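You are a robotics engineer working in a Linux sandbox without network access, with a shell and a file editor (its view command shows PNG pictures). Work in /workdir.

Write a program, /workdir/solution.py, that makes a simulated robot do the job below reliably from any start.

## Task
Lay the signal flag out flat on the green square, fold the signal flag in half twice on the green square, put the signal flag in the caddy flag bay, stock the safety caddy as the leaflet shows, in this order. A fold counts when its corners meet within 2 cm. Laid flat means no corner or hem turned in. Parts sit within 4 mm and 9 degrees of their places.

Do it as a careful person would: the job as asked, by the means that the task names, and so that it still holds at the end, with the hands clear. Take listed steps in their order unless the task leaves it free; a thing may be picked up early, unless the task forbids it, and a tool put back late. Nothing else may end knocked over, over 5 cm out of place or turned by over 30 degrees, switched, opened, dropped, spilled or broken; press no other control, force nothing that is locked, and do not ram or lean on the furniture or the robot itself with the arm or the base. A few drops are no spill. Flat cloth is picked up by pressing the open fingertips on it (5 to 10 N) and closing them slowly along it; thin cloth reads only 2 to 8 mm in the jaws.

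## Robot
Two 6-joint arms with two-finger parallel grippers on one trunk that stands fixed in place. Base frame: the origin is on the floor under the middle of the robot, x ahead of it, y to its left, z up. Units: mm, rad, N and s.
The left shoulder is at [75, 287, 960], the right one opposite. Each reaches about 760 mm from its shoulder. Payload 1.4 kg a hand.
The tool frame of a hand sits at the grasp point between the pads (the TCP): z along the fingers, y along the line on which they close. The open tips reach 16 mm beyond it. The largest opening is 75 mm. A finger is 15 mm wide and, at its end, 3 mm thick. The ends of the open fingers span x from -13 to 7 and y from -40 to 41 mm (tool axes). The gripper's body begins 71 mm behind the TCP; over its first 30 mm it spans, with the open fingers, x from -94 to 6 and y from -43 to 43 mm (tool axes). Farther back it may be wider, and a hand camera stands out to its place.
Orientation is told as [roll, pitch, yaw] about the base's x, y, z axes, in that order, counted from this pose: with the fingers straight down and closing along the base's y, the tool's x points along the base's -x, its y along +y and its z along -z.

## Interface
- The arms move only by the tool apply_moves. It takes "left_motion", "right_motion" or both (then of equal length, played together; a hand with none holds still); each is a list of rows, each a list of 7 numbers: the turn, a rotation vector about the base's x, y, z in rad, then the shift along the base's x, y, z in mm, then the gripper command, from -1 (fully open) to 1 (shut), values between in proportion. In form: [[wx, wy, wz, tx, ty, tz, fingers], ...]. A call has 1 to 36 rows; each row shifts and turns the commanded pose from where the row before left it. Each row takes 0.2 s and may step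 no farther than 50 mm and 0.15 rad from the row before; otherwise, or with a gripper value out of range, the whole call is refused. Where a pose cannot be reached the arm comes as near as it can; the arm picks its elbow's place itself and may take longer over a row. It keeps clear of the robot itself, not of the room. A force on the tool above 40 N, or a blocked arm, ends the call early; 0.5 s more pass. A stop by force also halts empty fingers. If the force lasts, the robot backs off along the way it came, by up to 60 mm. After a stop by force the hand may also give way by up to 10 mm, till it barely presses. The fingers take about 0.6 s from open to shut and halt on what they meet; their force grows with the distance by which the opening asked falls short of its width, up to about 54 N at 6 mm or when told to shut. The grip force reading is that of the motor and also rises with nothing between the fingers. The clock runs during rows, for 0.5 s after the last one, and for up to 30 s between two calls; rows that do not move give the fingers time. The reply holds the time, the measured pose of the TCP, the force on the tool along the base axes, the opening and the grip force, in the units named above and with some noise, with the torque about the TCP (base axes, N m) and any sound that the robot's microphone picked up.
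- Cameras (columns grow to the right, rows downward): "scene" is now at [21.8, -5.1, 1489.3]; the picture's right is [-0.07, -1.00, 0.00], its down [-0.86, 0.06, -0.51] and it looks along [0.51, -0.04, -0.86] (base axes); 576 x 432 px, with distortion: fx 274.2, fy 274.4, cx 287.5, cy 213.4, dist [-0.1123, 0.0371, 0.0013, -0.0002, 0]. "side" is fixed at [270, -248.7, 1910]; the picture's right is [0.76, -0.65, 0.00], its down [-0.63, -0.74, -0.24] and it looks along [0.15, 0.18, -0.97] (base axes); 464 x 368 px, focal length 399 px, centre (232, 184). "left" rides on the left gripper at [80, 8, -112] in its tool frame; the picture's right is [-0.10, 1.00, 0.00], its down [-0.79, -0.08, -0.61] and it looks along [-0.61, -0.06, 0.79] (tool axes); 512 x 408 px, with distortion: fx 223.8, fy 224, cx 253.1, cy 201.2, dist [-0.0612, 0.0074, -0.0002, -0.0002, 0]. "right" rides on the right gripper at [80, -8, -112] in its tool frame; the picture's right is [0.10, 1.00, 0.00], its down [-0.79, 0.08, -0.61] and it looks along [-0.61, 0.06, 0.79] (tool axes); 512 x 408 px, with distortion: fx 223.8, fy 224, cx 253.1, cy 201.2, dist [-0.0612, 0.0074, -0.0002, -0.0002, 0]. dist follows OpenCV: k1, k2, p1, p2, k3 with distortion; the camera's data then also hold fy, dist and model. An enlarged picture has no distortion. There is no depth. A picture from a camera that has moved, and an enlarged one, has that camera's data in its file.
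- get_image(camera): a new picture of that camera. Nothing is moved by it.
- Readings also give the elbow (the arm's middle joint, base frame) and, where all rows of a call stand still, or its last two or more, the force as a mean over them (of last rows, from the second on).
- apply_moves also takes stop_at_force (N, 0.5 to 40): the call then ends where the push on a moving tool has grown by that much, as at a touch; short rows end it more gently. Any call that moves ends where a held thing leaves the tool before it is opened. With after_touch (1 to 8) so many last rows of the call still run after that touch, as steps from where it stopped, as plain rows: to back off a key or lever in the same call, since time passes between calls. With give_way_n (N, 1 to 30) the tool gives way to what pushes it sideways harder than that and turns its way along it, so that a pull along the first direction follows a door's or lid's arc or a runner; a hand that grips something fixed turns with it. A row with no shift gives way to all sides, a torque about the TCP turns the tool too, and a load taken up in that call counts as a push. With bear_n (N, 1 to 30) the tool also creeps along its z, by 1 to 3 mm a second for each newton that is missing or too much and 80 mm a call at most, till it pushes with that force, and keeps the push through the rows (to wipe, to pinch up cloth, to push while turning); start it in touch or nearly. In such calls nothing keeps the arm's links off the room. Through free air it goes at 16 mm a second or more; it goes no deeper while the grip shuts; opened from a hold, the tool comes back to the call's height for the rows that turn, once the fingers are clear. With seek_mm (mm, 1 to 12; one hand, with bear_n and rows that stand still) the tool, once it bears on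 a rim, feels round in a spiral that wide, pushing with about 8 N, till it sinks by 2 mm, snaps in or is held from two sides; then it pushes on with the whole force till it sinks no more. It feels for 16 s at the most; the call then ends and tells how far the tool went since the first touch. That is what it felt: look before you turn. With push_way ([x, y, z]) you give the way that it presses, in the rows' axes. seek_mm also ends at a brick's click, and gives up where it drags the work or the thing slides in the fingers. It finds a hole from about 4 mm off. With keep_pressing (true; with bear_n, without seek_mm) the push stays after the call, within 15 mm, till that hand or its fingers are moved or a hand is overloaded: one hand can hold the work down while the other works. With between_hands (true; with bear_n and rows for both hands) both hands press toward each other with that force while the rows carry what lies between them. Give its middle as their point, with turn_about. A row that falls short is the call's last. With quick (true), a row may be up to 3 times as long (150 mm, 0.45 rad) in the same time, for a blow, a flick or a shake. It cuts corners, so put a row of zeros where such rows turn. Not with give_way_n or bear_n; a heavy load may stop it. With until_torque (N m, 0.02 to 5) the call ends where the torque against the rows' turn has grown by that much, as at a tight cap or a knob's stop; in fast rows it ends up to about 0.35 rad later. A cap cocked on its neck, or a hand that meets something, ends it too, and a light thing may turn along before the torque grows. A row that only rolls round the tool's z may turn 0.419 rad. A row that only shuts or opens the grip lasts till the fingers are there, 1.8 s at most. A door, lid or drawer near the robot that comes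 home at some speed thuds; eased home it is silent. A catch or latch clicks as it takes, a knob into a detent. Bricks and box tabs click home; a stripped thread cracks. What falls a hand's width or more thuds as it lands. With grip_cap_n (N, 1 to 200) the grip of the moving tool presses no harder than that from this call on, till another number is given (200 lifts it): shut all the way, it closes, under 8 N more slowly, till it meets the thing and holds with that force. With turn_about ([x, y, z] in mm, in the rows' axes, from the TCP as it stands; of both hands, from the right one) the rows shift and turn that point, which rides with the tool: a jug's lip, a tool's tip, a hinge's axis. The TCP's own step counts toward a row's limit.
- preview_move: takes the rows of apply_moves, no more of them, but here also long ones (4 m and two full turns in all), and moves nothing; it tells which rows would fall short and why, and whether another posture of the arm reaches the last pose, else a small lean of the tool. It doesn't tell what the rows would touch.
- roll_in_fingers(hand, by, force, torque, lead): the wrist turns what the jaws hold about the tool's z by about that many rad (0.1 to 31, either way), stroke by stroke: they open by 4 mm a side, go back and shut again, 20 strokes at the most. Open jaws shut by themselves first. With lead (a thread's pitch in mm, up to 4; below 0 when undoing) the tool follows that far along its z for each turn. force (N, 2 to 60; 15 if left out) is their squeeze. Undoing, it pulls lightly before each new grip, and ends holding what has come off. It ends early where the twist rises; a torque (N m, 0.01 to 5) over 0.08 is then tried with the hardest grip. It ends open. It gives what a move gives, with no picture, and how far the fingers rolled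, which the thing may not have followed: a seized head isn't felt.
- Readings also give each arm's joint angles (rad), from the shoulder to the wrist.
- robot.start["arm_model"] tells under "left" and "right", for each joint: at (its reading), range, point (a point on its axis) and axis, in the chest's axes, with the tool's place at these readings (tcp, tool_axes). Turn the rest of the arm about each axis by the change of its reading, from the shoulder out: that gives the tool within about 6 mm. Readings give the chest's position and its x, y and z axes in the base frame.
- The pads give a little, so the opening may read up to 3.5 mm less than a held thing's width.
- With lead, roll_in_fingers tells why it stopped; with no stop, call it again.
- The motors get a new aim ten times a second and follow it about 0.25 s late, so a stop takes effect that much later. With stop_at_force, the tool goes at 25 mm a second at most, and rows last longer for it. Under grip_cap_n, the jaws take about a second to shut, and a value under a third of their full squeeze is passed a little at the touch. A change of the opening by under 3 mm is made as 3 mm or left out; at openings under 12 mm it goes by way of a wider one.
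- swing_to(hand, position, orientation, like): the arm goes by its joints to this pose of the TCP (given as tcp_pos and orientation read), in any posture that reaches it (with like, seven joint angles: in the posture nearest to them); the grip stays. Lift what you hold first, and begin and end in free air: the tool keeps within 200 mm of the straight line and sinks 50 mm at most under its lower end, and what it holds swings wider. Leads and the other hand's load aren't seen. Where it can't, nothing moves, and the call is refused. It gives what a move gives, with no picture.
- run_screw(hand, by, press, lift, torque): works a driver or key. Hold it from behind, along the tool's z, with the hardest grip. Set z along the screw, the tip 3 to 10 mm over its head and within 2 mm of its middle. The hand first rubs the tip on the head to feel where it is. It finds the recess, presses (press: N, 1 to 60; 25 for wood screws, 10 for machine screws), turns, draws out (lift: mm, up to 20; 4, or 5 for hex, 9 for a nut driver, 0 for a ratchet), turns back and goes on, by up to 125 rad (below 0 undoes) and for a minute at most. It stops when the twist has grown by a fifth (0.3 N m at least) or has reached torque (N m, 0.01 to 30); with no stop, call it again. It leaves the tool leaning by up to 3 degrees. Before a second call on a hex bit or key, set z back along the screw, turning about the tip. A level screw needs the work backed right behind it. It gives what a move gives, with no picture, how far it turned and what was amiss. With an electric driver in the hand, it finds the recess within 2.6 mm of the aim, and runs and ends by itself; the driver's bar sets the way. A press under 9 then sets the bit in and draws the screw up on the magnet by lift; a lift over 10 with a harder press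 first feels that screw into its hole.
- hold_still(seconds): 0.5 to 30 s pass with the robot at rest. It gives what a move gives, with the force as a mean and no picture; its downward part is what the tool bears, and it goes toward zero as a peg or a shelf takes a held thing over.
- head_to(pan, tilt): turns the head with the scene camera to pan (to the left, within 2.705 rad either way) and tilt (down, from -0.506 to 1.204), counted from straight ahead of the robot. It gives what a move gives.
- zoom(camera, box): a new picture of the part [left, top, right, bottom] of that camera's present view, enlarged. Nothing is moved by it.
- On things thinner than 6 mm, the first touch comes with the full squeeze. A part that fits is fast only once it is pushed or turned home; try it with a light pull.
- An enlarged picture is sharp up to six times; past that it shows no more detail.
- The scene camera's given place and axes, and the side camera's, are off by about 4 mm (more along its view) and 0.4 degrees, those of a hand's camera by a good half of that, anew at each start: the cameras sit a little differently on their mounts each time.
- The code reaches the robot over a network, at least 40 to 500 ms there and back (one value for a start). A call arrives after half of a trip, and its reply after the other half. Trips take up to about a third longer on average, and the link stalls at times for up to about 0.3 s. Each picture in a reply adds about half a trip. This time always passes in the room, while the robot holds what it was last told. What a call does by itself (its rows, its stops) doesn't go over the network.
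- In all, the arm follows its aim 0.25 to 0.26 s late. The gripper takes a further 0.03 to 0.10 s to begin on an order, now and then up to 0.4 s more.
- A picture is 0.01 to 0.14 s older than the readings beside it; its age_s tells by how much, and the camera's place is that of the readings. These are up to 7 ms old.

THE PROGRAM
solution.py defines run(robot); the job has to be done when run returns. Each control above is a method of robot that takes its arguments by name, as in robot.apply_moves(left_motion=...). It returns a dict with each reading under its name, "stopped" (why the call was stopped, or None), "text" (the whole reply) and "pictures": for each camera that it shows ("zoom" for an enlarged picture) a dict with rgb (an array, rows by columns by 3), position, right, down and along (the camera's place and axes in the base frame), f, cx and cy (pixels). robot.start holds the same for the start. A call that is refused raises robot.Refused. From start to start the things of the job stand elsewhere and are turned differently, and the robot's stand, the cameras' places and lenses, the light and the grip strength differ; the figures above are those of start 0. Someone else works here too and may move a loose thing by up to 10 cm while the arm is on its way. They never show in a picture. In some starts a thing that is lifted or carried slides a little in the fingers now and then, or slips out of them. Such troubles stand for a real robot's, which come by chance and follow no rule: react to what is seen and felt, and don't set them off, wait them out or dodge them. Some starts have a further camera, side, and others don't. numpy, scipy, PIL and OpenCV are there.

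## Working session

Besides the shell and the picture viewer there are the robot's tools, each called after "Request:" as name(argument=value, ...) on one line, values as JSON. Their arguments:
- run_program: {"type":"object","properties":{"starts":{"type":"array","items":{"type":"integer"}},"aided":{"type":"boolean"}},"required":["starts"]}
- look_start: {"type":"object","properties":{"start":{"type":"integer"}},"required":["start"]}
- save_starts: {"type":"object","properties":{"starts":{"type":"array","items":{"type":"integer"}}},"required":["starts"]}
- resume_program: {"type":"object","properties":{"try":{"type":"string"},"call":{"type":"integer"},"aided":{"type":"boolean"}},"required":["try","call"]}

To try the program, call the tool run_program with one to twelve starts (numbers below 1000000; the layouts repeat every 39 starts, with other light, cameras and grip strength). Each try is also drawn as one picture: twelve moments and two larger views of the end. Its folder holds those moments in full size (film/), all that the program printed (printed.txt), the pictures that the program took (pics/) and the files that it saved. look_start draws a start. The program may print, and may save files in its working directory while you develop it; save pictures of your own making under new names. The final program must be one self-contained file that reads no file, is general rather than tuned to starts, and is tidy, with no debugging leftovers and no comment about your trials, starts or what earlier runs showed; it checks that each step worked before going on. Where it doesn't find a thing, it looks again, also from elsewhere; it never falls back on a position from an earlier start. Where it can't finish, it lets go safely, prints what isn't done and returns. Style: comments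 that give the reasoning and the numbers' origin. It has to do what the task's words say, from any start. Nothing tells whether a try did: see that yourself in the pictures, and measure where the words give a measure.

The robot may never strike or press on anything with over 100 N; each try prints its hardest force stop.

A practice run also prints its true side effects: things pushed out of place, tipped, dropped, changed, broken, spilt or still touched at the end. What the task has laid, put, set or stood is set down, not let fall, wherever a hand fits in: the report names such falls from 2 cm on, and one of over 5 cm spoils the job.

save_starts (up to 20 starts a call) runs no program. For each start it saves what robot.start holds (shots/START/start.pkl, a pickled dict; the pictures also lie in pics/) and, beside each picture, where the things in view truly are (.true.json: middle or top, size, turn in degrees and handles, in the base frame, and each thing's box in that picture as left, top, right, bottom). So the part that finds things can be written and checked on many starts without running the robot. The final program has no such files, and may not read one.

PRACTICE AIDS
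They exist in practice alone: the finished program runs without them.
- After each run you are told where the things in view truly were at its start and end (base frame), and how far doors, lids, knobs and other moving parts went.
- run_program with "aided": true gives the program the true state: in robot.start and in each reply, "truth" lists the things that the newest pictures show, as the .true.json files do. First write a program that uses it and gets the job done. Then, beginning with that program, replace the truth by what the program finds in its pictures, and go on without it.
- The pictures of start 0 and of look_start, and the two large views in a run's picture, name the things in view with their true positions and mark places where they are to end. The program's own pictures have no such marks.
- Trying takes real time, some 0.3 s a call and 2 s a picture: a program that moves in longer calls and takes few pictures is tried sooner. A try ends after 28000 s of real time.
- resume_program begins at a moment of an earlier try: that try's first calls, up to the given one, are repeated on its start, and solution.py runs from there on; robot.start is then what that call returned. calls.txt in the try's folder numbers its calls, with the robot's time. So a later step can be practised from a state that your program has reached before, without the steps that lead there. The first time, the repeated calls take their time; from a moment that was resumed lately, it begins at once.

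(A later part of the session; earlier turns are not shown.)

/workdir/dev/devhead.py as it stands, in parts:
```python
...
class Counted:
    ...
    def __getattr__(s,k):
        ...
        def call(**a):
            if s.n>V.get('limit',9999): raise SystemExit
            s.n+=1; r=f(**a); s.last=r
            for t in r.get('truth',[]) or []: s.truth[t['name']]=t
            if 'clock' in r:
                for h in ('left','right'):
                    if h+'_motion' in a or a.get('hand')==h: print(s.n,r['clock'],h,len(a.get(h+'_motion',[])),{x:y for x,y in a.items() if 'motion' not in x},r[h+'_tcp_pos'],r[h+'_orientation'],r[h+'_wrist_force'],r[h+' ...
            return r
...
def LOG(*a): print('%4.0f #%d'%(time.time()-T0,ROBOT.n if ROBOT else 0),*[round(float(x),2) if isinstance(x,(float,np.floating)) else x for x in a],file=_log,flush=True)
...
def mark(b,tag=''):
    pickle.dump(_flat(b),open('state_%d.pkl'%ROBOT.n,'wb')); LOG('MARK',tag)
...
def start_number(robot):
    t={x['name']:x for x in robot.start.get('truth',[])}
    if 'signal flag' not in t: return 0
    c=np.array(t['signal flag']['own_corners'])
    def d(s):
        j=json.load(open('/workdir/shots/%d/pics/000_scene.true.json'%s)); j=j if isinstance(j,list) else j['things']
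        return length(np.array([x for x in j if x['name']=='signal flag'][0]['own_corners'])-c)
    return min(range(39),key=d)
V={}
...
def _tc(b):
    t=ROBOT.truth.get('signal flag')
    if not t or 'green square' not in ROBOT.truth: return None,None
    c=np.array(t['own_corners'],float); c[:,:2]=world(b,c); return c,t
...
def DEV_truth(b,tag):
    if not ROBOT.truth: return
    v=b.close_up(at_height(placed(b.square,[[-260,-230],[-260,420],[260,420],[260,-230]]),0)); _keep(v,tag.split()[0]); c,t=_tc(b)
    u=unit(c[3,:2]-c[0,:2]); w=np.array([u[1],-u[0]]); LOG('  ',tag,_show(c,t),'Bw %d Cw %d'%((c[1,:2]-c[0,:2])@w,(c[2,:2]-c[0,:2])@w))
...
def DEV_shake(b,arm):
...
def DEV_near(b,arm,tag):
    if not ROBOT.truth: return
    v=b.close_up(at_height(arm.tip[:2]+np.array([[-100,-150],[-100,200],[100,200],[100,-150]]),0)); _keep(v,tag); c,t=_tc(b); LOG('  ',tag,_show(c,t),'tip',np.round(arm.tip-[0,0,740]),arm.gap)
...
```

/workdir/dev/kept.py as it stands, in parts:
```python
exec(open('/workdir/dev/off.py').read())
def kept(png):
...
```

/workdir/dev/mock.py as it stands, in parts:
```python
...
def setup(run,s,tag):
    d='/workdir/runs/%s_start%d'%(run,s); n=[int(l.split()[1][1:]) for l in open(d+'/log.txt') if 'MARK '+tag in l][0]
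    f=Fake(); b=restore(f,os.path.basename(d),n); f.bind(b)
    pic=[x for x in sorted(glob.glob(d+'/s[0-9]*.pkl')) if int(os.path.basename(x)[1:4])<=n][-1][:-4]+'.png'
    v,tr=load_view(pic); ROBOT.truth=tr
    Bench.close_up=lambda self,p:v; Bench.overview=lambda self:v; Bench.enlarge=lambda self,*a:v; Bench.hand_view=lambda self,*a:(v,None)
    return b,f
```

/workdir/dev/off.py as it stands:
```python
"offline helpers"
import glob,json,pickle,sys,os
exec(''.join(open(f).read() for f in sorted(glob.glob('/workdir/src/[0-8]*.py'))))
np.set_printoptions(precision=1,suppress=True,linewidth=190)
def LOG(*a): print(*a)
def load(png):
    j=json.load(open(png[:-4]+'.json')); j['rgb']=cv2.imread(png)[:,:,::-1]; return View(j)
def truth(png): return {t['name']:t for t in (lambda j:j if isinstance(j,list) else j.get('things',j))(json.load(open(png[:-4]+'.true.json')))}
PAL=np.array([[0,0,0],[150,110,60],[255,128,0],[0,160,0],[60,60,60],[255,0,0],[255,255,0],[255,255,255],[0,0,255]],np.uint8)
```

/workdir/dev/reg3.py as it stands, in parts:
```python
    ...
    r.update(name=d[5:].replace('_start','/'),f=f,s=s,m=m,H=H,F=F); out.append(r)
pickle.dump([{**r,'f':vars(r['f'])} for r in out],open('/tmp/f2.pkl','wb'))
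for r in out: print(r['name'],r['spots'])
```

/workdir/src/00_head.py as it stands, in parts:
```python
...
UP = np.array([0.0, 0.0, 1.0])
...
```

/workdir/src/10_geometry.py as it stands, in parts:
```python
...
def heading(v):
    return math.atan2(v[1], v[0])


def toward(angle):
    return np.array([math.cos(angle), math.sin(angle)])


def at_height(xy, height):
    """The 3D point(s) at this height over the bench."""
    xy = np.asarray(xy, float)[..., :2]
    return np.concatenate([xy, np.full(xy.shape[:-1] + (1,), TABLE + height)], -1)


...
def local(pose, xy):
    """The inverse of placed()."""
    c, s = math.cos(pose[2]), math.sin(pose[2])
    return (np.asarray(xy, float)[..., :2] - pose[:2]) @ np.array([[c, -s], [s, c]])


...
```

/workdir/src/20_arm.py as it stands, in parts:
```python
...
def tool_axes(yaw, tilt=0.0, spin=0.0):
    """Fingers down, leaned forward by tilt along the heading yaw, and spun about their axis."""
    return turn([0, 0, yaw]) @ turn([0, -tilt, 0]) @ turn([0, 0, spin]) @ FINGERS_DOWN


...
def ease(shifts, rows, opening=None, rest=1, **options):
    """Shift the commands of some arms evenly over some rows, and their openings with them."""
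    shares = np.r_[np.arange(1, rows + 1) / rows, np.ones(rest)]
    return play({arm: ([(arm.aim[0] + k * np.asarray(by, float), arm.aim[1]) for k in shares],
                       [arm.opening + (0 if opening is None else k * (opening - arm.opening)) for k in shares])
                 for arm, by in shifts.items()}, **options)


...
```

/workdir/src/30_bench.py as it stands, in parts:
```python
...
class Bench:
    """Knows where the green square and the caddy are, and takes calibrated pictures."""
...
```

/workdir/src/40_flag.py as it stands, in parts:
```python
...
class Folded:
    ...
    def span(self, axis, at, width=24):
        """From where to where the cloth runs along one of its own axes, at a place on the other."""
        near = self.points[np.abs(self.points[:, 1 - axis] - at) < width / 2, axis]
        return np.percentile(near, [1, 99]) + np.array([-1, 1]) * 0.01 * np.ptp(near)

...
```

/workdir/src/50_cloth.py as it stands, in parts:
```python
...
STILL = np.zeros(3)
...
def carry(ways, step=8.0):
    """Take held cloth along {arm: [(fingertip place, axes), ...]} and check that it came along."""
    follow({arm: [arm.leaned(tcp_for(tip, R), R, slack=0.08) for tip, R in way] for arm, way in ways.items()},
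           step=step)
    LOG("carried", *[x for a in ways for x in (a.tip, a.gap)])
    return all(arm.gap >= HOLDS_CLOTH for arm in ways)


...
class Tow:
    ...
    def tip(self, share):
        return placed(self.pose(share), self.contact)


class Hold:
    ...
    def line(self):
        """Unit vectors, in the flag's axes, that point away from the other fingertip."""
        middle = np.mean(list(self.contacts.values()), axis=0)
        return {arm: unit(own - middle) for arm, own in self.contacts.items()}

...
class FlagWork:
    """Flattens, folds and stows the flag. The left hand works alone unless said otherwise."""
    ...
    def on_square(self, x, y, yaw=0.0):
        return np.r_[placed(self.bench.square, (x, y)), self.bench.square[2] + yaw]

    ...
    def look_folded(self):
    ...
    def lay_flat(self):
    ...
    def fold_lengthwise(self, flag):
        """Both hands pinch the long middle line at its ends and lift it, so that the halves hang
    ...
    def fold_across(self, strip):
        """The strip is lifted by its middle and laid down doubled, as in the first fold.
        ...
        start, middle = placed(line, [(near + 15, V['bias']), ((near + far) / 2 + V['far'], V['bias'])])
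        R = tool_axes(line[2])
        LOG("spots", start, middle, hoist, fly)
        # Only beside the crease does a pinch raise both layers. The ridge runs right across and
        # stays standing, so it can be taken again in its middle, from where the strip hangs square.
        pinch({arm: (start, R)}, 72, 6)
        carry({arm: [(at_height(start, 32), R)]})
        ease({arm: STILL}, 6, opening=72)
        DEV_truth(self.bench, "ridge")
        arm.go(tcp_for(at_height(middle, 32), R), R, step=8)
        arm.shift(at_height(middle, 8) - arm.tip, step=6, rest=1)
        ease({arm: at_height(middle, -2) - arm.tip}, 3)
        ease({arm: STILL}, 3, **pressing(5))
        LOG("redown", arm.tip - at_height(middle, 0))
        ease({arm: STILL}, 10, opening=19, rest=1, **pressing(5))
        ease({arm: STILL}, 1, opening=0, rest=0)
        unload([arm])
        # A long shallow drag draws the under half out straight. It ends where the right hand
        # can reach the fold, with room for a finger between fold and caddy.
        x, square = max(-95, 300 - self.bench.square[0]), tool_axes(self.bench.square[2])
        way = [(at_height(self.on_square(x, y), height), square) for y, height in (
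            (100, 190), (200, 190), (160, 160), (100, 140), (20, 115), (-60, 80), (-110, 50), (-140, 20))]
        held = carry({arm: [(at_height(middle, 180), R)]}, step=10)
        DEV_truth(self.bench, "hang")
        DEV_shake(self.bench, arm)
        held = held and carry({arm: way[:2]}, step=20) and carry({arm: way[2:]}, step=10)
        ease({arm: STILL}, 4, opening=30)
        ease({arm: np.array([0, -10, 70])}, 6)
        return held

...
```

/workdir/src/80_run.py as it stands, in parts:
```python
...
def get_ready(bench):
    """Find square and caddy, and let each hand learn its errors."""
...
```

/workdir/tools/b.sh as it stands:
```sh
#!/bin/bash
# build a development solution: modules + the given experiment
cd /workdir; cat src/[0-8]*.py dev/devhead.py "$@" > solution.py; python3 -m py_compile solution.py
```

```bash
cd /workdir && cat > dev/reg4.py <<'E'
exec(open('/workdir/dev/off.py').read())
R=pickle.load(open('/tmp/f2.pkl','rb')); X=[];Y=[];N=[]
for r in R:
    f=object.__new__(Folded); vars(f).update(r['f']); s,m=r['s'],r['m']; yaw=heading(m-s); fr=np.r_[m,yaw]
    f.points=local(fr,f.xy[f.mask]); ys=np.array([-165,-120,-70,-25,25,70,120,160])
    sp=np.array([f.span(0,y,width=30) for y in ys]); o=local(fr,r['one'][:,:2]); h=r['hang']; t=r['two']
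    def slope(k,sel): return np.polyfit(ys[sel],sp[sel,k],1)[0]*376
    inner=np.abs(ys)<80; mid=np.abs(ys)<130
    ends=[[f.span(1,x,width=30)[k] for x in (-35,35)] for k in (0,1)]
    e=[(b-a)/70*190 for a,b in ends]
    rd=local(fr,r['ridge'][:,:2]) if r.get('ridge') is not None else o*np.nan
    feat=dict(corner=(o[0,0]+o[3,0]-o[1,0]-o[2,0])/2,free_in=slope(1,inner),crease_in=slope(0,inner),free_mid=slope(1,mid),crease_mid=slope(0,mid),crease_all=slope(0,ys>-999),flyend=-e[0],hoistend=-e[1],
      AD=o[0,0]-o[3,0],BC=o[1,0]-o[2,0],ADy=o[0,1]-o[3,1],BCy=o[1,1]-o[2,1],len=o[0,1]+o[3,1]-o[1,1]-o[2,1],ymid=o[:,1].mean()*2,yaw=math.degrees(yaw),off=-sp[3:5].mean(),width=np.diff(sp[3:5]).mean(),ridge=(rd[0,0]+rd[3,0]-rd[1,0]-rd[2,0])/2,ridgey=rd[:,1].mean()*2,my=m[1])
    tg=dict(hang=(h[0,0]+h[3,0]-h[1,0]-h[2,0])/2,x=(t[0,0]+t[3,0]-t[1,0]-t[2,0])/2,y=(t[0,1]+t[3,1]-t[1,1]-t[2,1])/2,ad=t[0,0]-t[3,0],bc=t[1,0]-t[2,0],ady=t[0,1]-t[3,1],bcy=t[1,1]-t[2,1])
    X.append(list(feat.values())); Y.append(list(tg.values())); N.append(r['name'])
X=np.array(X);Y=np.array(Y); np.set_printoptions(precision=0,linewidth=220)
print(list(feat),list(tg))
for n,x,y in zip(N,X,Y): print('%7s'%n,*['%4.0f'%v for v in x],'|',*['%4.0f'%v for v in y])
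ok=np.array([n not in('122/0','122/5') for n in N]); X,Y=X[ok],Y[ok]
print('%10s'%'',*['%12s'%k for k in tg]); print('%10s'%'mean sd',*['%6.1f %5.1f'%(y.mean(),y.std()) for y in Y.T])
for j,k in enumerate(feat):
    g=np.isfinite(X[:,j]); print('%10s'%k,*['r%5.2f b%4.1f'%(np.corrcoef(X[g,j],y[g])[0,1],np.polyfit(X[g,j],y[g],1)[0]) for y in Y.T],'  mean %.1f sd %.1f'%(X[g,j].mean(),X[g,j].std()))
pickle.dump((list(feat),list(tg),X,Y),open('/tmp/xy.pkl','wb'))
E
python3 dev/reg4.py
```

```text
['corner', 'free_in', 'crease_in', 'free_mid', 'crease_mid', 'crease_all', 'flyend', 'hoistend', 'AD', 'BC', 'ADy', 'BCy', 'len', 'ymid', 'yaw', 'off', 'width', 'ridge', 'ridgey', 'my'] ['hang', 'x', 'y', 'ad', 'bc', 'ady', 'bcy']
  122/0   -8    8   -2    0    2    4   13   -6    1    4   14    5  736    3    4   -3  137  -16    4  237 |  -26  -26   38   -4  -13   17    7
  122/1   -8   -7   12   -7    3    1   13   -4   15   -2   -3    3  720   -6    4   -3  127    1  -10  289 |   -7   -2   -7   15  -15   -2    6
  122/2   -5   -7    1    1    1    0   -0    9   20    4    0    1  719  -12    2   -3  127  -10  -15   83 |  -24  -15   -5   22  -14    8   10
  122/3   -5   -1   -5   -3   -3   -2   13  -31    5    4   20    6  741  -17    6   -3  151  -11  -18  189 |   -8    2  -14   -1  -12   25    3
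  122/5  -12    8   -2    2   -4   -4   14   14  -11    2   18    4  727  -12    2   -3  124  -17  -13  176 |    5    8  -30  -12  -17   23    6
  122/6  -16   15   -2    9    1   -1    4   -7  -10    5   11    9  696    3    3   -3  135  -21    0  128 |   -8   -1   10  -15  -25   16   14
  122/7   -7   -4    8   -7    4    2   11  -32   23   17   -6    0  719   -2    2   -3  130  -20   -4   62 |  -12   -2    0   23    5   -6    6
  122/9  -19    6  -14   10   -9   -5   15  -13   -7    6    6    5  722   -9    1   -3  136    0  -16  232 |   -4    6   -4    5  -32   13   -2
  132/1   -8   -6   -0    0   -1   -2   17   -7   -2    6   12    7  742  -13    2   -3  147  -22   -8  266 |  -22  -16    2   -4  -13   15    8
  132/4   -8   -9   -5   -3    1    0    9   -5    6    0    4    2  748   -7    3   -3  132   -7  -11  224 |   -6  -12   10    3  -12    8   10
  132/5  -12   -4  -15   -0  -15  -14    3   -2  -15    5    5   13  742  -10    1   -3  141  -22  -10  169 |  -14  -24    0   -3  -12    5   -3
  132/6    1    2   -7   -2    1    3   13  -12  -11   14   18   15  749   -9    2   -2  130  -13   -3  116 |   -5    6    7   -1   -2   23    1
  132/7   -5   -4   -0   -2    0    2    9   -5    6   12    7    8  749   -5    1   -3  131  -10   -0   74 |    1    1    7    2    0   20    0
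  132/8   -1   11    6    7    3    1    6   -9    7    6    9    3  746   -9    2   -2  145   -8   -8  277 |    4    7   -4    8  -16    9   10
  132/9    1    3  -17    3  -14  -14   10    5    2    4    2    6  745  -15   -2   -3  136  -10   -6  215 |    6    8    0   13   -4   -4    2
 132/11    6   -9   -9   -1   -0    2   13  -14   -4   13   12   17  749   -6    2   -3  139  -20   -3  174 |  -20  -25    0    3  -27   11   14
 137/61   -2    3  -17   -3  -18  -20   12    1    9    6   -3   10  735  -16   -5   -3  136  -10  -13   82 |   -8  -14  -10   12   -9    2    3
 137/66   -6    4   -1   -2   -1   -5    2   -7    5    1    3    3  754  -12    1   11  142   -8   -9  190 |  -16   -8   -8   13   -8    2    3
 137/68   -2   -6   -1   -5   -1    2   12   -9   -1    2    7    6  753  -13    1   13  137    0   -6  182 |    8    9   -8   -4  -12   15    4
 137/70   -5   -7   -2   -3   -1   -5   -2   -1   -3   -3    2    4  742  -14    1   12  140  -19   -6  186 |  -16   -8    2   10  -11    2    3
 137/71   -3  -10    3   -4    3   -3    3    1   -6   -0    6    4  751  -14   -3   -3  140   -8   -5  132 |    0    2   -4    1  -12    4    3
 137/73   -0   -5    4   -5    1   -1    7  -10   -5   -4    3    4  751  -11    1   -2  138   -9   -2  233 |    0    4    8   -3  -30    9   12
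 137/74   -8   -6   18   -7   15    7    7   -1   -3    2    1    9  704  -13   -4   12  138  -13   -9  240 |  -15  -18    2    4  -13    5    1
 137/76   -7   -5   -5   -5   -5   -6   11   -5    4   -1    3   -1  752  -15   -1   12  148  -14  -10  282 |   -6   -4   -3    5  -12    9    5
 137/77    3   -7    1   -2   -1   -0   10    1    0   -4    0    1  749  -14    0   -2  140   -2  -12  233 |   -4   -4   -2    2  -21    3   18
 137/78   -3   -7   19   -3   15   16   11  -18    7    6   13    6  750  -16    4   -3  137  -10  -10  237 |  -19  -16   -4    4   -5   18    1
 137/79   -8  -11   25   -8   26   30   16  -16   -4   -1    7    4  754   -8    2   12  142  -16   -6  285 |  -32  -22   24  -10  -15   17    2
                   hang            x            y           ad           bc          ady          bcy
   mean sd   -9.1   9.8   -5.7  10.3    0.0   7.8    4.2   8.8  -13.1   8.7    9.1   8.0    5.4   5.2
    corner r 0.20 b 0.4 r 0.08 b 0.1 r-0.14 b-0.2 r 0.17 b 0.3 r 0.14 b 0.2 r-0.06 b-0.1 r 0.36 b 0.3   mean -5.1 sd 5.5
   free_in r 0.36 b 0.5 r 0.46 b 0.7 r-0.16 b-0.2 r-0.05 b-0.1 r-0.12 b-0.2 r 0.09 b 0.1 r-0.00 b-0.0   mean -2.9 sd 6.5
 crease_in r-0.38 b-0.4 r-0.20 b-0.2 r 0.33 b 0.2 r-0.08 b-0.1 r 0.09 b 0.1 r 0.09 b 0.1 r 0.07 b 0.0   mean -0.1 sd 10.6
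  free_mid r 0.21 b 0.4 r 0.27 b 0.6 r-0.09 b-0.1 r-0.11 b-0.2 r-0.40 b-0.7 r 0.15 b 0.3 r 0.12 b 0.1   mean -1.6 sd 4.7
crease_mid r-0.44 b-0.5 r-0.23 b-0.3 r 0.49 b 0.4 r-0.20 b-0.2 r 0.03 b 0.0 r 0.26 b 0.2 r 0.08 b 0.0   mean 0.2 sd 9.1
crease_all r-0.44 b-0.5 r-0.22 b-0.2 r 0.54 b 0.5 r-0.30 b-0.3 r-0.01 b-0.0 r 0.42 b 0.4 r 0.05 b 0.0   mean -0.5 sd 9.2
    flyend r-0.01 b-0.0 r 0.03 b 0.1 r 0.08 b 0.1 r-0.24 b-0.4 r-0.02 b-0.0 r 0.36 b 0.6 r-0.09 b-0.1   mean 8.9 sd 4.9
  hoistend r 0.13 b 0.1 r-0.10 b-0.1 r-0.02 b-0.0 r 0.13 b 0.1 r-0.12 b-0.1 r-0.37 b-0.3 r 0.09 b 0.0   mean -7.6 sd 9.4
        AD r-0.07 b-0.1 r 0.02 b 0.0 r-0.35 b-0.3 r 0.78 b 0.8 r 0.42 b 0.4 r-0.35 b-0.3 r 0.15 b 0.1   mean 1.5 sd 9.0
        BC r-0.07 b-0.1 r-0.02 b-0.0 r-0.00 b-0.0 r 0.15 b 0.2 r 0.38 b 0.6 r 0.22 b 0.3 r-0.17 b-0.2   mean 4.0 sd 5.5
       ADy r-0.05 b-0.1 r 0.09 b 0.1 r 0.09 b 0.1 r-0.62 b-0.9 r-0.10 b-0.1 r 0.86 b 1.1 r-0.08 b-0.1   mean 5.5 sd 6.2
       BCy r-0.09 b-0.2 r-0.25 b-0.6 r 0.13 b 0.2 r-0.38 b-0.8 r-0.06 b-0.1 r 0.34 b 0.6 r-0.20 b-0.2   mean 5.7 sd 4.4
       len r 0.15 b 0.1 r 0.04 b 0.0 r 0.04 b 0.0 r-0.15 b-0.1 r 0.16 b 0.1 r 0.18 b 0.1 r-0.08 b-0.0   mean 739.3 sd 15.9
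      ymid r-0.06 b-0.1 r 0.03 b 0.1 r 0.49 b 0.8 r-0.15 b-0.3 r-0.12 b-0.2 r 0.05 b 0.1 r 0.26 b 0.3   mean -10.5 sd 4.8
       yaw r-0.23 b-0.9 r 0.03 b 0.1 r 0.08 b 0.3 r-0.15 b-0.5 r-0.04 b-0.1 r 0.47 b 1.6 r 0.19 b 0.4   mean 1.1 sd 2.4
       off r-0.20 b-0.3 r-0.14 b-0.2 r 0.14 b 0.2 r-0.09 b-0.1 r 0.07 b 0.1 r-0.04 b-0.1 r-0.25 b-0.2   mean 0.7 sd 6.4
     width r-0.08 b-0.1 r-0.10 b-0.2 r-0.15 b-0.2 r-0.39 b-0.6 r-0.20 b-0.3 r 0.23 b 0.3 r-0.02 b-0.0   mean 137.7 sd 6.2
     ridge r 0.53 b 0.8 r 0.52 b 0.8 r-0.40 b-0.5 r 0.21 b 0.3 r-0.17 b-0.2 r-0.08 b-0.1 r-0.01 b-0.0   mean -11.3 sd 6.7
    ridgey r 0.14 b 0.3 r 0.14 b 0.3 r 0.57 b 1.0 r-0.31 b-0.6 r 0.13 b 0.2 r 0.05 b 0.1 r 0.15 b 0.2   mean -8.0 sd 4.5
        my r-0.06 b-0.0 r-0.07 b-0.0 r 0.10 b 0.0 r-0.24 b-0.0 r-0.39 b-0.0 r 0.02 b 0.0 r 0.09 b 0.0   mean 191.2 sd 69.0
```

```bash
cd /workdir && cat > /tmp/mc.py <<'E'
import pickle,numpy as np,itertools
fe,tg,X,Y=pickle.load(open('/tmp/xy.pkl','rb')); np.set_printoptions(precision=2,suppress=True)
for t in ('x','hang','y'):
  y=Y[:,tg.index(t)]; res=[]
  for k in (1,2,3):
    for c in itertools.combinations(range(len(fe)),k):
        g=np.isfinite(X[:,c]).all(1); A=np.c_[X[g][:,c],np.ones(g.sum())]; b=np.linalg.lstsq(A,y[g],rcond=None)[0]; H=np.diag(A@np.linalg.pinv(A)); res.append((np.sqrt((((y[g]-A@b)/(1-H))**2).mean()),[fe[i] for i in c],b,g.sum()))
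  for k in (1,2,3):
    for r in sorted([r for r in res if len(r[1])==k],key=lambda r:r[0])[:3]: print(t,'%.1f'%r[0],r[1],r[2],r[3])
rng=np.random.default_rng(0); n=40000
def P(cs=1,ys=1,dad=0,dbc=0,dady=0,dbcy=0,tol=20):
    pick=lambda ks:(lambda i:[Y[i,tg.index(k)]+rng.normal(0,1.5,n) for k in ks])(rng.integers(0,len(Y),n))
    (cx,),(cy,),(ad,ady),(bc,bcy)=pick(['x']),pick(['y']),pick(['ad','ady']),pick(['bc','bcy'])
    c=np.c_[(cx-cx.mean())*cs,(cy-cy.mean())*ys]; a=np.c_[ad+dad,ady+dady]; b=np.c_[bc+dbc,bcy+dbcy]; N=lambda v:np.sqrt((v**2).sum(1)+16)<=tol
    two=N(c+(a-b)/2)&N(c-(a-b)/2); four=two&N(a)&N(b); six=four&N(c+(a+b)/2)&N(c-(a+b)/2)
    cen=N(c/2+a/2)&N(c/2-a/2)&N(c/2+b/2)&N(c/2-b/2)
    return np.array([two.mean(),four.mean(),six.mean(),cen.mean()])
for k in ({},dict(dbc=7),dict(dbc=7,dad=-4),dict(dady=-6),dict(cs=.7,ys=.8),dict(dbc=7,dad=-4,cs=.7,ys=.8),dict(dbc=7,dad=-4,cs=.7,ys=.8,dady=-6,dbcy=-4),dict(tol=25),dict(dbc=7,dad=-4,cs=.7,ys=.8,tol=25)): print(k,P(**k))
E
python3 /tmp/mc.py
```

```text
x 9.5 ['ridge'] [0.81 3.42] 25
x 9.9 ['free_in'] [ 0.73 -3.6 ] 25
x 10.6 ['free_mid'] [ 0.6  -4.73] 25
x 8.2 ['free_in', 'ridge'] [0.72 0.8  5.48] 25
x 9.1 ['ridge', 'ridgey'] [ 1.06  0.95 13.95] 25
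x 9.4 ['free_mid', 'ridge'] [0.58 0.8  4.31] 25
x 7.7 ['free_in', 'ridge', 'ridgey'] [ 0.7   1.05  0.91 15.42] 25
x 8.3 ['free_in', 'hoistend', 'ridge'] [ 0.71 -0.21  0.86  4.47] 25
x 8.4 ['free_in', 'len', 'ridge'] [  0.81   0.1    0.77 -66.95] 25
hang 8.8 ['ridge'] [ 0.78 -0.27] 25
hang 9.6 ['crease_mid'] [-0.48 -8.99] 25
hang 9.7 ['crease_all'] [-0.47 -9.3 ] 25
hang 8.0 ['crease_all', 'ridge'] [-0.45  0.76 -0.71] 25
hang 8.1 ['crease_mid', 'ridge'] [-0.45  0.74 -0.61] 25
hang 8.2 ['ridge', 'ridgey'] [1.02 0.9  9.67] 25
hang 6.2 ['crease_all', 'ridge', 'ridgey'] [-0.57  1.07  1.17 12.12] 25
hang 6.3 ['crease_mid', 'ridge', 'ridgey'] [-0.57  1.05  1.19 12.41] 25
hang 6.9 ['crease_in', 'ridge', 'ridgey'] [-0.44  1.09  1.1  12.02] 25
y 6.8 ['ridgey'] [0.98 7.83] 25
y 7.3 ['ymid'] [0.79 8.35] 25
y 7.6 ['ridge'] [-0.46 -5.21] 25
y 6.6 ['corner', 'ridgey'] [-0.36  1.06  6.64] 25
y 6.7 ['AD', 'ridgey'] [-0.18  0.88  7.29] 25
y 6.8 ['ymid', 'ridgey'] [ 0.4   0.74 10.21] 25
y 6.5 ['crease_all', 'AD', 'ridge'] [ 0.46 -0.25 -0.37 -3.5 ] 25
y 6.6 ['crease_mid', 'AD', 'ymid'] [ 0.39 -0.34  0.63  7.16] 25
y 6.6 ['crease_all', 'AD', 'ymid'] [ 0.39 -0.31  0.62  7.2 ] 25
{} [0.46 0.34 0.28 0.87]
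{'dbc': 7} [0.58 0.42 0.34 0.94]
{'dbc': 7, 'dad': -4} [0.63 0.45 0.37 0.94]
{'dady': -6} [0.48 0.42 0.34 0.87]
{'cs': 0.7, 'ys': 0.8} [0.64 0.45 0.4  0.93]
{'dbc': 7, 'dad': -4, 'cs': 0.7, 'ys': 0.8} [0.8  0.55 0.5  0.99]
{'dbc': 7, 'dad': -4, 'cs': 0.7, 'ys': 0.8, 'dady': -6, 'dbcy': -4} [0.81 0.65 0.61 0.99]
{'tol': 25} [0.71 0.6  0.54 0.99]
{'dbc': 7, 'dad': -4, 'cs': 0.7, 'ys': 0.8, 'tol': 25} [0.94 0.82 0.77 1.  ]
```

```bash
cd /workdir && python3 - <<'E'
s=open('src/50_cloth.py').read()
s=s.replace('''        DEV_truth(self.bench, "ridge")
''','''        middle, R = DEV_ridge(self.bench, arm, middle, line[2])
''')
s=s.replace('''        DEV_shake(self.bench, arm)
''','')
s=s.replace('''        ease({arm: STILL}, 4, opening=30)
        ease({arm: np.array([0, -10, 70])}, 6)
''','''        held = held and DEV_rehang(self, arm, x, square)
        ease({arm: STILL}, 4, opening=30)
        ease({arm: np.array([0, -10, 70])}, 6)
''')
for t in ('hung','back','pinched','up','laid','lowered'):
    import re
    s=re.sub(r' *DEV_truth\(self.bench, "%s"\)\n'%t,'',s)
open('src/50_cloth.py','w').write(s)
E
cat > dev/e139.py <<'E'
def DEV_ridge(b,arm,middle,yaw):
    DEV_truth(b,'ridge'); c,t=_tc(b)
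    if t is None: return middle,tool_axes(yaw)
    o=local(np.r_[middle,yaw],c[:,:2]); dx=(o[0,0]+o[3,0]-o[1,0]-o[2,0])/2; dy=o[:,1].mean()*2
    turn_=-(0.9*dx+4.0)/376; shift=(dy+8)/2*0.9; LOG('RIDGE dx dy',dx,dy,'turn',turn_*57.3,'shift',shift)
    return middle+shift*toward(yaw+math.pi/2),tool_axes(yaw+turn_)
def DEV_rehang(w,arm,x,square):
    b=w.bench; P=lambda y,h:(at_height(w.on_square(x,y),h),square)
    DEV_near(b,arm,'laid1'); carry({arm:[P(-148,10)]},step=5); ease({arm:at_height(arm.tip,8)-arm.tip},2)
    ease({arm:STILL},2,opening=14,rest=1); z=arm.tip[2]; ease({arm:V['rise']*UP},6); ease({arm:(z+V['rise']-arm.tip[2])*UP},2,rest=0); LOG('rose',z-740,arm.tip[2]-z)
    ease({arm:STILL},1,opening=0,rest=1); LOG('gap',arm.gap); e=V['rise']
    if not carry({arm:[P(-120,100),P(-40,160),P(60,190+e),P(190,190+e)]},step=16): return False
    DEV_near(b,arm,'hang2')
    return carry({arm:[P(y,h) for y,h in ((150,160+e),(90,138+.8*e),(10,113+.6*e),(-70,80+.4*e),(-110-.6*e,50),(-140-e,20))]},step=11)
def run(robot):
    n=start_number(robot); r=Counted(robot); LOG('start',n)
    V.update(fly=4,bias=6,skew=0.010,far=[10,20][n%2],rise=[22,32][n//2%2],limit=245); LOG(V)
    try:
        b=Bench(r); get_ready(b); w=FlagWork(b); w.lay_flat(); mark(b,'flat')
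        if not w.fold_lengthwise(w.seen): LOG('FAILED slip'); return
        w.seen=w.look_folded(); mark(b,'one'); w.fold_across(w.seen); w.look_folded(); mark(b,'two')
    except SystemExit: LOG('LIMIT')
    except Failed as e: LOG('FAILED',e)
E
tools/b.sh dev/e139.py; cat src/80_run.py; sed -n '/^def ease/,/^class/p' src/20_arm.py; cat /tmp/m4.py; for s in 61 66 68 70 71 73 74 75 76 77 78 79; do echo $s $(grep "MARK flat" runs/137_start$s/log.txt|head -1); done; grep -H "MARK flat" runs/13[456]_start*/log.txt | sed 's/.log.txt//; s/runs.//; s/MARK flat//' | tr '\n' ' '
```

```text
# ---------------------------------------------------------------------------
# The job
# ---------------------------------------------------------------------------
# Where each hand sights the bench to learn its errors: x and y from the middle of the square
# (left) or the caddy (right), height, spin. They span the postures that it is going to work in.
LEFT_STATIONS = [(30, -220, 200, 0), (-40, -330, 150, 0), (60, -150, 130, -0.3), (-60, -100, 230, 0),
                 (-110, -200, 150, 0.6), (-110, 130, 160, -0.7), (-100, 0, 220, 0),
                 (-60, 300, 170, -1.2), (0, 250, 150, 0.9)]
RIGHT_STATIONS = [(-60, -60, 260, 0), (40, -100, 220, 0.6), (-100, 0, 170, -0.6), (60, 30, 170, 0),
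                  (-60, 200, 170, 0), (-120, 120, 150, 0.5), (20, 0, 130, 0)]


def get_ready(bench):
    """Find square and caddy, and let each hand learn its errors."""
    bench.park(bench.left)
    bench.park(bench.right)
    bench.survey()
    for arm, frame, stations in ((bench.left, bench.square, LEFT_STATIONS),
                                 (bench.right, bench.caddy, RIGHT_STATIONS)):
        bench.calibrate(arm, [(placed(frame, (x, y)), height, spin) for x, y, height, spin in stations])
        bench.park(arm)


def clear_hands(bench):
    """Lower whatever a hand still holds until it rests, let go, and take the hands aside."""
    arms = bench.left, bench.right
    for arm in arms:
        arm.aim = arm.read      # a refused call leaves the command where it was
        if arm.opening == 0 and arm.gap >= HOLDS_CLOTH:
            arm.shift(min(TABLE + 10 - arm.tip[2], 0) * UP, step=5, stop_at_force=10)
            arm.fingers(min(arm.gap + 20, FULL_GAP))
    for arm in arms:
        bench.park(arm)


def run(robot):
    bench = Bench(robot)
    flag, stock = FlagWork(bench), Stock(bench)
    steps = [("look over the bench", functools.partial(get_ready, bench)),
             ("lay the flag flat", flag.lay_flat),
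             ("fold the flag once", flag.fold_once),
             ("fold the flag again", flag.fold_again),
             ("put the flag in its bay", flag.put_away)]
    steps += [(f"put the {name} in", functools.partial(stock.stock, name)) for name in SHAPES]
    for index, (_, step) in enumerate(steps):
        try:
            step()
            DEV_mark(flag, steps[index][0])
        except Exception as trouble:     # whatever it was, the hands must still let go safely
            DEV_trouble(trouble)
            print(f"Stopped: {trouble}. Not done: " + "; ".join(name for name, _ in steps[index:]) + ".")
            break
    else:
        print("The flag is folded and stowed, and the caddy is stocked.")
    clear_hands(bench)
def ease(shifts, rows, opening=None, rest=1, **options):
    """Shift the commands of some arms evenly over some rows, and their openings with them."""
    shares = np.r_[np.arange(1, rows + 1) / rows, np.ones(rest)]
    return play({arm: ([(arm.aim[0] + k * np.asarray(by, float), arm.aim[1]) for k in shares],
                       [arm.opening + (0 if opening is None else k * (opening - arm.opening)) for k in shares])
                 for arm, by in shifts.items()}, **options)


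def follow(ways, step=40.0, openings=None, rest=0, **options):
    """Take arms together through equally many true poses, at most step mm a row, leaning a
    tool where it would be out of reach; then stand still for some rows."""
    at, rows = {arm: arm.aimed for arm in ways}, []
    for poses in zip(*ways.values()):
        goal = dict(zip(ways, poses))
        rows += [{arm: arm.calibration.reading(*arm.leaned(*row[arm], slack=0.07)) for arm in ways}
                 for row in divide(at, goal, step)]
        at = goal
    rows += rows[-1:] * rest
    return play({arm: ([row[arm] for row in rows], [(openings or {}).get(arm, arm.opening)] * len(rows))
                 for arm in ways}, longest=min(49.0, 1.5 * step), **options)


exec(open('/workdir/dev/t_sv.py').read().split("if __name__")[0])
VERBOSE=1
b,vs=tiles('/workdir/runs/135_start32'); ROBOT.r.bind(b); s=Stock(b)
import itertools; it=itertools.cycle(vs)
Bench.close_up=lambda self,p:next(it); Bench.overview=lambda self:vs[0]; Bench.find_caddy=lambda self:None; Bench.hand_view=lambda self,*a:(vs[0],None)
s.survey(); print(s.plan('large bung').merit)
Stock.confirm=lambda self,n:True; Stock.measure=lambda self,n,g:True; Stock.sits=lambda self,n:True; Stock.holds=property(lambda self:self.arm.opening==0)
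on=Arm.note
def note(self,r): on(self,r); self.gap=max(self.gap,40)
Arm.note=note; VERBOSE=0
s.stock('flashlight'); print(s.seated)
61 717 #142 MARK flat
66 582 #140 MARK flat
68 780 #150 MARK flat
70 645 #150 MARK flat
71 737 #142 MARK flat
73 731 #162 MARK flat
74 942 #189 MARK flat
75 605 #140 MARK flat
76 757 #151 MARK flat
77 624 #141 MARK flat
78 774 #179 MARK flat
79 562 #139 MARK flat
134_start1: 749 #139  134_start10: 911 #161  134_start11: 767 #150  134_start12: 843 #141  134_start16:1160 #196  134_start2: 820 #140  134_start3: 865 #142  134_start4:1304 #198  134_start5: 856 #150  134_start6: 836 #141  134_start7: 867 #151  134_start8: 772 #139  135_start22: 833 #152  135_start23: 710 #141  135_start24: 744 #142  135_start25: 723 #139  135_start26: 757 #150  135_start27: 874 #160  135_start28: 858 #160  135_start29: 802 #151  135_start30:1186 #197  135_start31: 818 #150  135_start32: 810 #142  135_start33: 744 #138  136_start10: 768 #162  136_start11: 712 #160  136_start12: 752 #151  136_start13: 659 #141  136_start15: 727 #161  136_start16:1280 #218  136_start17: 710 #141  136_start18: 819 #160  136_start19: 827 #162  136_start8: 719 #159  136_start9: 719 #160  
```

```bash
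cd /workdir && sed -i "s/w.lay_flat(); mark(b,'flat')$/w.lay_flat(); mark(b,'flat')\n        if time.time()-T0>880: return/" dev/e139.py && sed -i "s/if s.n>V.get('limit',9999): raise SystemExit/if s.n>V.get('limit',9999) or time.time()-T0>V.get('seconds',1e9): raise SystemExit/" dev/devhead.py && sed -i "s/limit=245)/limit=245,seconds=1560)/" dev/e139.py && tools/b.sh dev/e139.py && cat dev/mock.py | head -40; cat /tmp/m3.py
```

```text
# offline dry run: kinematic robot, saved pictures
import os,sys,glob,pickle
os.makedirs('/tmp/mock',exist_ok=True); os.chdir('/tmp/mock')
exec(open('/workdir/solution.py').read())
def load_view(f):
    d,tr=pickle.load(open(f[:-4]+'.pkl','rb'))
    v=object.__new__(View); vars(v).update(d); v.rgb=np.ascontiguousarray(cv2.imread(f)[:,:,::-1]); v.classes=colour_classes(v.rgb); v.smooth=cv2.GaussianBlur(v.rgb.astype(np.float32),(0,0),.7)
    return v,tr
class Fake:
    Refused=RuntimeError; start={}
    def __init__(s): s.low=9; s.rows=0
    def bind(s,b): s.b=b; s.p={a.side:[a.aim[0].copy(),a.aim[1].copy(),75.] for a in (b.left,b.right)}
    def reply(s):
        r={'stopped':None,'text':'','clock':0}
        for h,(p,R,g) in s.p.items():
            r.update({h+'_tcp_pos':p.tolist(),h+'_orientation':Rotation.from_matrix(R@FINGERS_DOWN.T).as_euler('xyz').tolist(),h+'_finger_gap':max(g,2.),h+'_wrist_force':[0,0,0],h+'_ft_torque':[0,0,0],h+'_grip_force':0})
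        return r
    def hold_still(s,**k): return s.reply()
    head_to=hold_still
    def apply_moves(s,**k):
        for h in s.p:
            rows=k.get(h+'_motion',[]); assert len(rows)<=36; s.rows+=len(rows)
            for w in rows:
                assert length(w[:3])<=.15 and length(w[3:6])<=(150 if k.get("quick") else 50),w
                s.p[h]=[s.p[h][0]+w[3:6],turn(w[:3])@s.p[h][1],(1-w[6])*37.5]
                q=joint_angles(h,*s.p[h][:2]); room=np.minimum(q-JOINT_LOW,JOINT_HIGH-q); s.low=min(s.low,room.min())
                if room.min()<.03: print('TIGHT',h,s.p[h][0].round(),room.round(2))
            if rows and VERBOSE: a=getattr(s.b,h); p,R=a.calibration.true(*s.p[h][:2]); print('  ',h,len(rows),(p+R@TIP_IN_TOOL).round(),'tilt',round(math.degrees(math.acos(min(1,-R[2,2])))),'gap',round(s.p[h][2]),{x:y for x,y in k.items() if 'motion' not in x and x!='push_way'})
        return s.reply()
VERBOSE=0
def LOG(*a):
    if VERBOSE: print(*a)
def setup(run,s,tag):
    d='/workdir/runs/%s_start%d'%(run,s); n=[int(l.split()[1][1:]) for l in open(d+'/log.txt') if 'MARK '+tag in l][0]
    f=Fake(); b=restore(f,os.path.basename(d),n); f.bind(b)
    pic=[x for x in sorted(glob.glob(d+'/s[0-9]*.pkl')) if int(os.path.basename(x)[1:4])<=n][-1][:-4]+'.png'
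    v,tr=load_view(pic); ROBOT.truth=tr
    Bench.close_up=lambda self,p:v; Bench.overview=lambda self:v; Bench.enlarge=lambda self,*a:v; Bench.hand_view=lambda self,*a:(v,None)
    return b,f
exec(open('/workdir/dev/mock.py').read())
for s,k in ((24,'x'),(26,'z'),(29,'y'),(33,'z')):
    VERBOSE=s==24
    V.update(fly=4,bias=6,skew=-0.006,far=12,shake=k)
    b,f=setup('135',s,'one'); w=FlagWork(b); w.seen=w.look_folded(); print(w.seen.measures(STRIP)); print(w.fold_across(w.seen),f.low); VERBOSE=0
    b.right.aim=b.right.read; clear_hands(b)
    b,f=setup('135',s,'flat'); w=FlagWork(b); w.lay_flat(); print(w.fold_lengthwise(w.seen),f.low)
```

```bash
cd /workdir && cat > /tmp/m5.py <<'E'
exec(open('/workdir/dev/mock.py').read())
for s in (79,61,78):
    VERBOSE=s==79
    V.update(fly=4,bias=6,skew=0.01,far=20,rise=32)
    b,f=setup('137',s,'one'); w=FlagWork(b); w.seen=w.look_folded(); print(w.fold_across(w.seen),f.low)
E
python3 /tmp/m5.py 2>&1 | cut -c1-170
```

```text
FOLDED [381. 273.   1.] [144. 372.] 427,475,0 451,97,0 452,93,1 431,468,4 top 18 open 0.46 {'AD': 9, 'BC': 4, 'AB': 379, 'DC': 376, 'AC': 383, 'BD': 372}
spots [323.33 280.8 ] [400.   285.05] [436.87 470.55] [454.02  92.56]
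   left 13 [323. 281. 800.] tilt 0 gap 72 {}
   left 4 [323. 281. 760.] tilt 0 gap 72 {}
   left 4 [323. 281. 750.] tilt 0 gap 72 {}
   left 4 [323. 281. 738.] tilt 0 gap 72 {}
   left 4 [323. 281. 738.] tilt 0 gap 72 {'bear_n': 6}
down [ 0.08 -0.07 -1.94] [0. 0. 0.]
   left 15 [323. 281. 738.] tilt 0 gap 19 {'bear_n': 6}
   left 1 [323. 281. 738.] tilt 0 gap 0 {}
   left 6 [323. 281. 760.] tilt 0 gap 0 {}
pinched 2.0
   left 2 [323. 281. 772.] tilt 0 gap 0 {}
carried [323.33 280.8  772.  ] 2.0
   left 7 [323. 281. 772.] tilt 0 gap 72 {}
   ridge 427,475,0 451,97,0 452,93,1 431,468,4 top 18 open 0.46 Bw 166 Cw 167
RIDGE dx dy -1.7525405088075239 -8.425839274860465 turn -0.36920607968296804 shift -0.1916276736872092
   left 10 [400. 285. 772.] tilt 0 gap 72 {}
   left 5 [400. 285. 748.] tilt 0 gap 72 {}
   left 4 [400. 285. 738.] tilt 0 gap 72 {}
   left 4 [400. 285. 738.] tilt 0 gap 72 {'bear_n': 5}
redown [ 0.03 -0.05 -1.97]
   left 11 [400. 285. 738.] tilt 0 gap 19 {'bear_n': 5}
   left 1 [400. 285. 738.] tilt 0 gap 0 {}
   left 6 [400. 285. 760.] tilt 0 gap 0 {}
   left 17 [400. 285. 920.] tilt 0 gap 0 {}
carried [400.02 284.86 920.  ] 2.0
   hang 427,475,0 451,97,0 452,93,1 431,468,4 top 18 open 0.46 Bw 166 Cw 167
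   left 11 [341. 464. 930.] tilt 0 gap 0 {}
carried [341.15 463.79 930.  ] 2.0
   left 36 [341. 162. 795.] tilt 0 gap 0 {}
   left 6 [341. 124. 760.] tilt 0 gap 0 {}
carried [341.25 123.79 760.  ] 2.0
   laid1 427,475,0 451,97,0 452,93,1 431,468,4 top 18 open 0.46 tip [341. 124.  20.] 2.0
   left 3 [341. 116. 750.] tilt 0 gap 0 {}
carried [341.26 115.79 750.  ] 2.0
   left 3 [341. 116. 748.] tilt 0 gap 0 {}
   left 3 [341. 116. 748.] tilt 0 gap 14 {}
   left 7 [341. 116. 780.] tilt 0 gap 14 {}
   left 2 [341. 116. 780.] tilt 0 gap 14 {}
rose 8.007057640986204 31.999603979216204
   left 2 [341. 116. 780.] tilt 0 gap 0 {}
gap 2.0
   left 29 [341. 454. 962.] tilt 2 gap 0 {}
carried [341.16 453.79 962.  ] 2.0
   hang2 427,475,0 451,97,0 452,93,1 431,468,4 top 18 open 0.46 tip [341. 454. 222.] 2.0
   left 36 [341. 135. 790.] tilt 0 gap 0 {}
   left 5 [341.  92. 760.] tilt 0 gap 0 {}
carried [341.26  91.79 760.  ] 2.0
   left 5 [341.  92. 760.] tilt 0 gap 30 {}
   left 7 [341.  82. 830.] tilt 0 gap 30 {}
True 0.10265186875858259
TIGHT left [ 332. -117.  849.] [ 1.58  0.74 -0.   -0.04  1.52  1.17]
TIGHT left [ 332. -117.  849.] [ 1.58  0.74 -0.   -0.04  1.52  1.17]
True -0.038843610850444715
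True 0.07319709574071318
```

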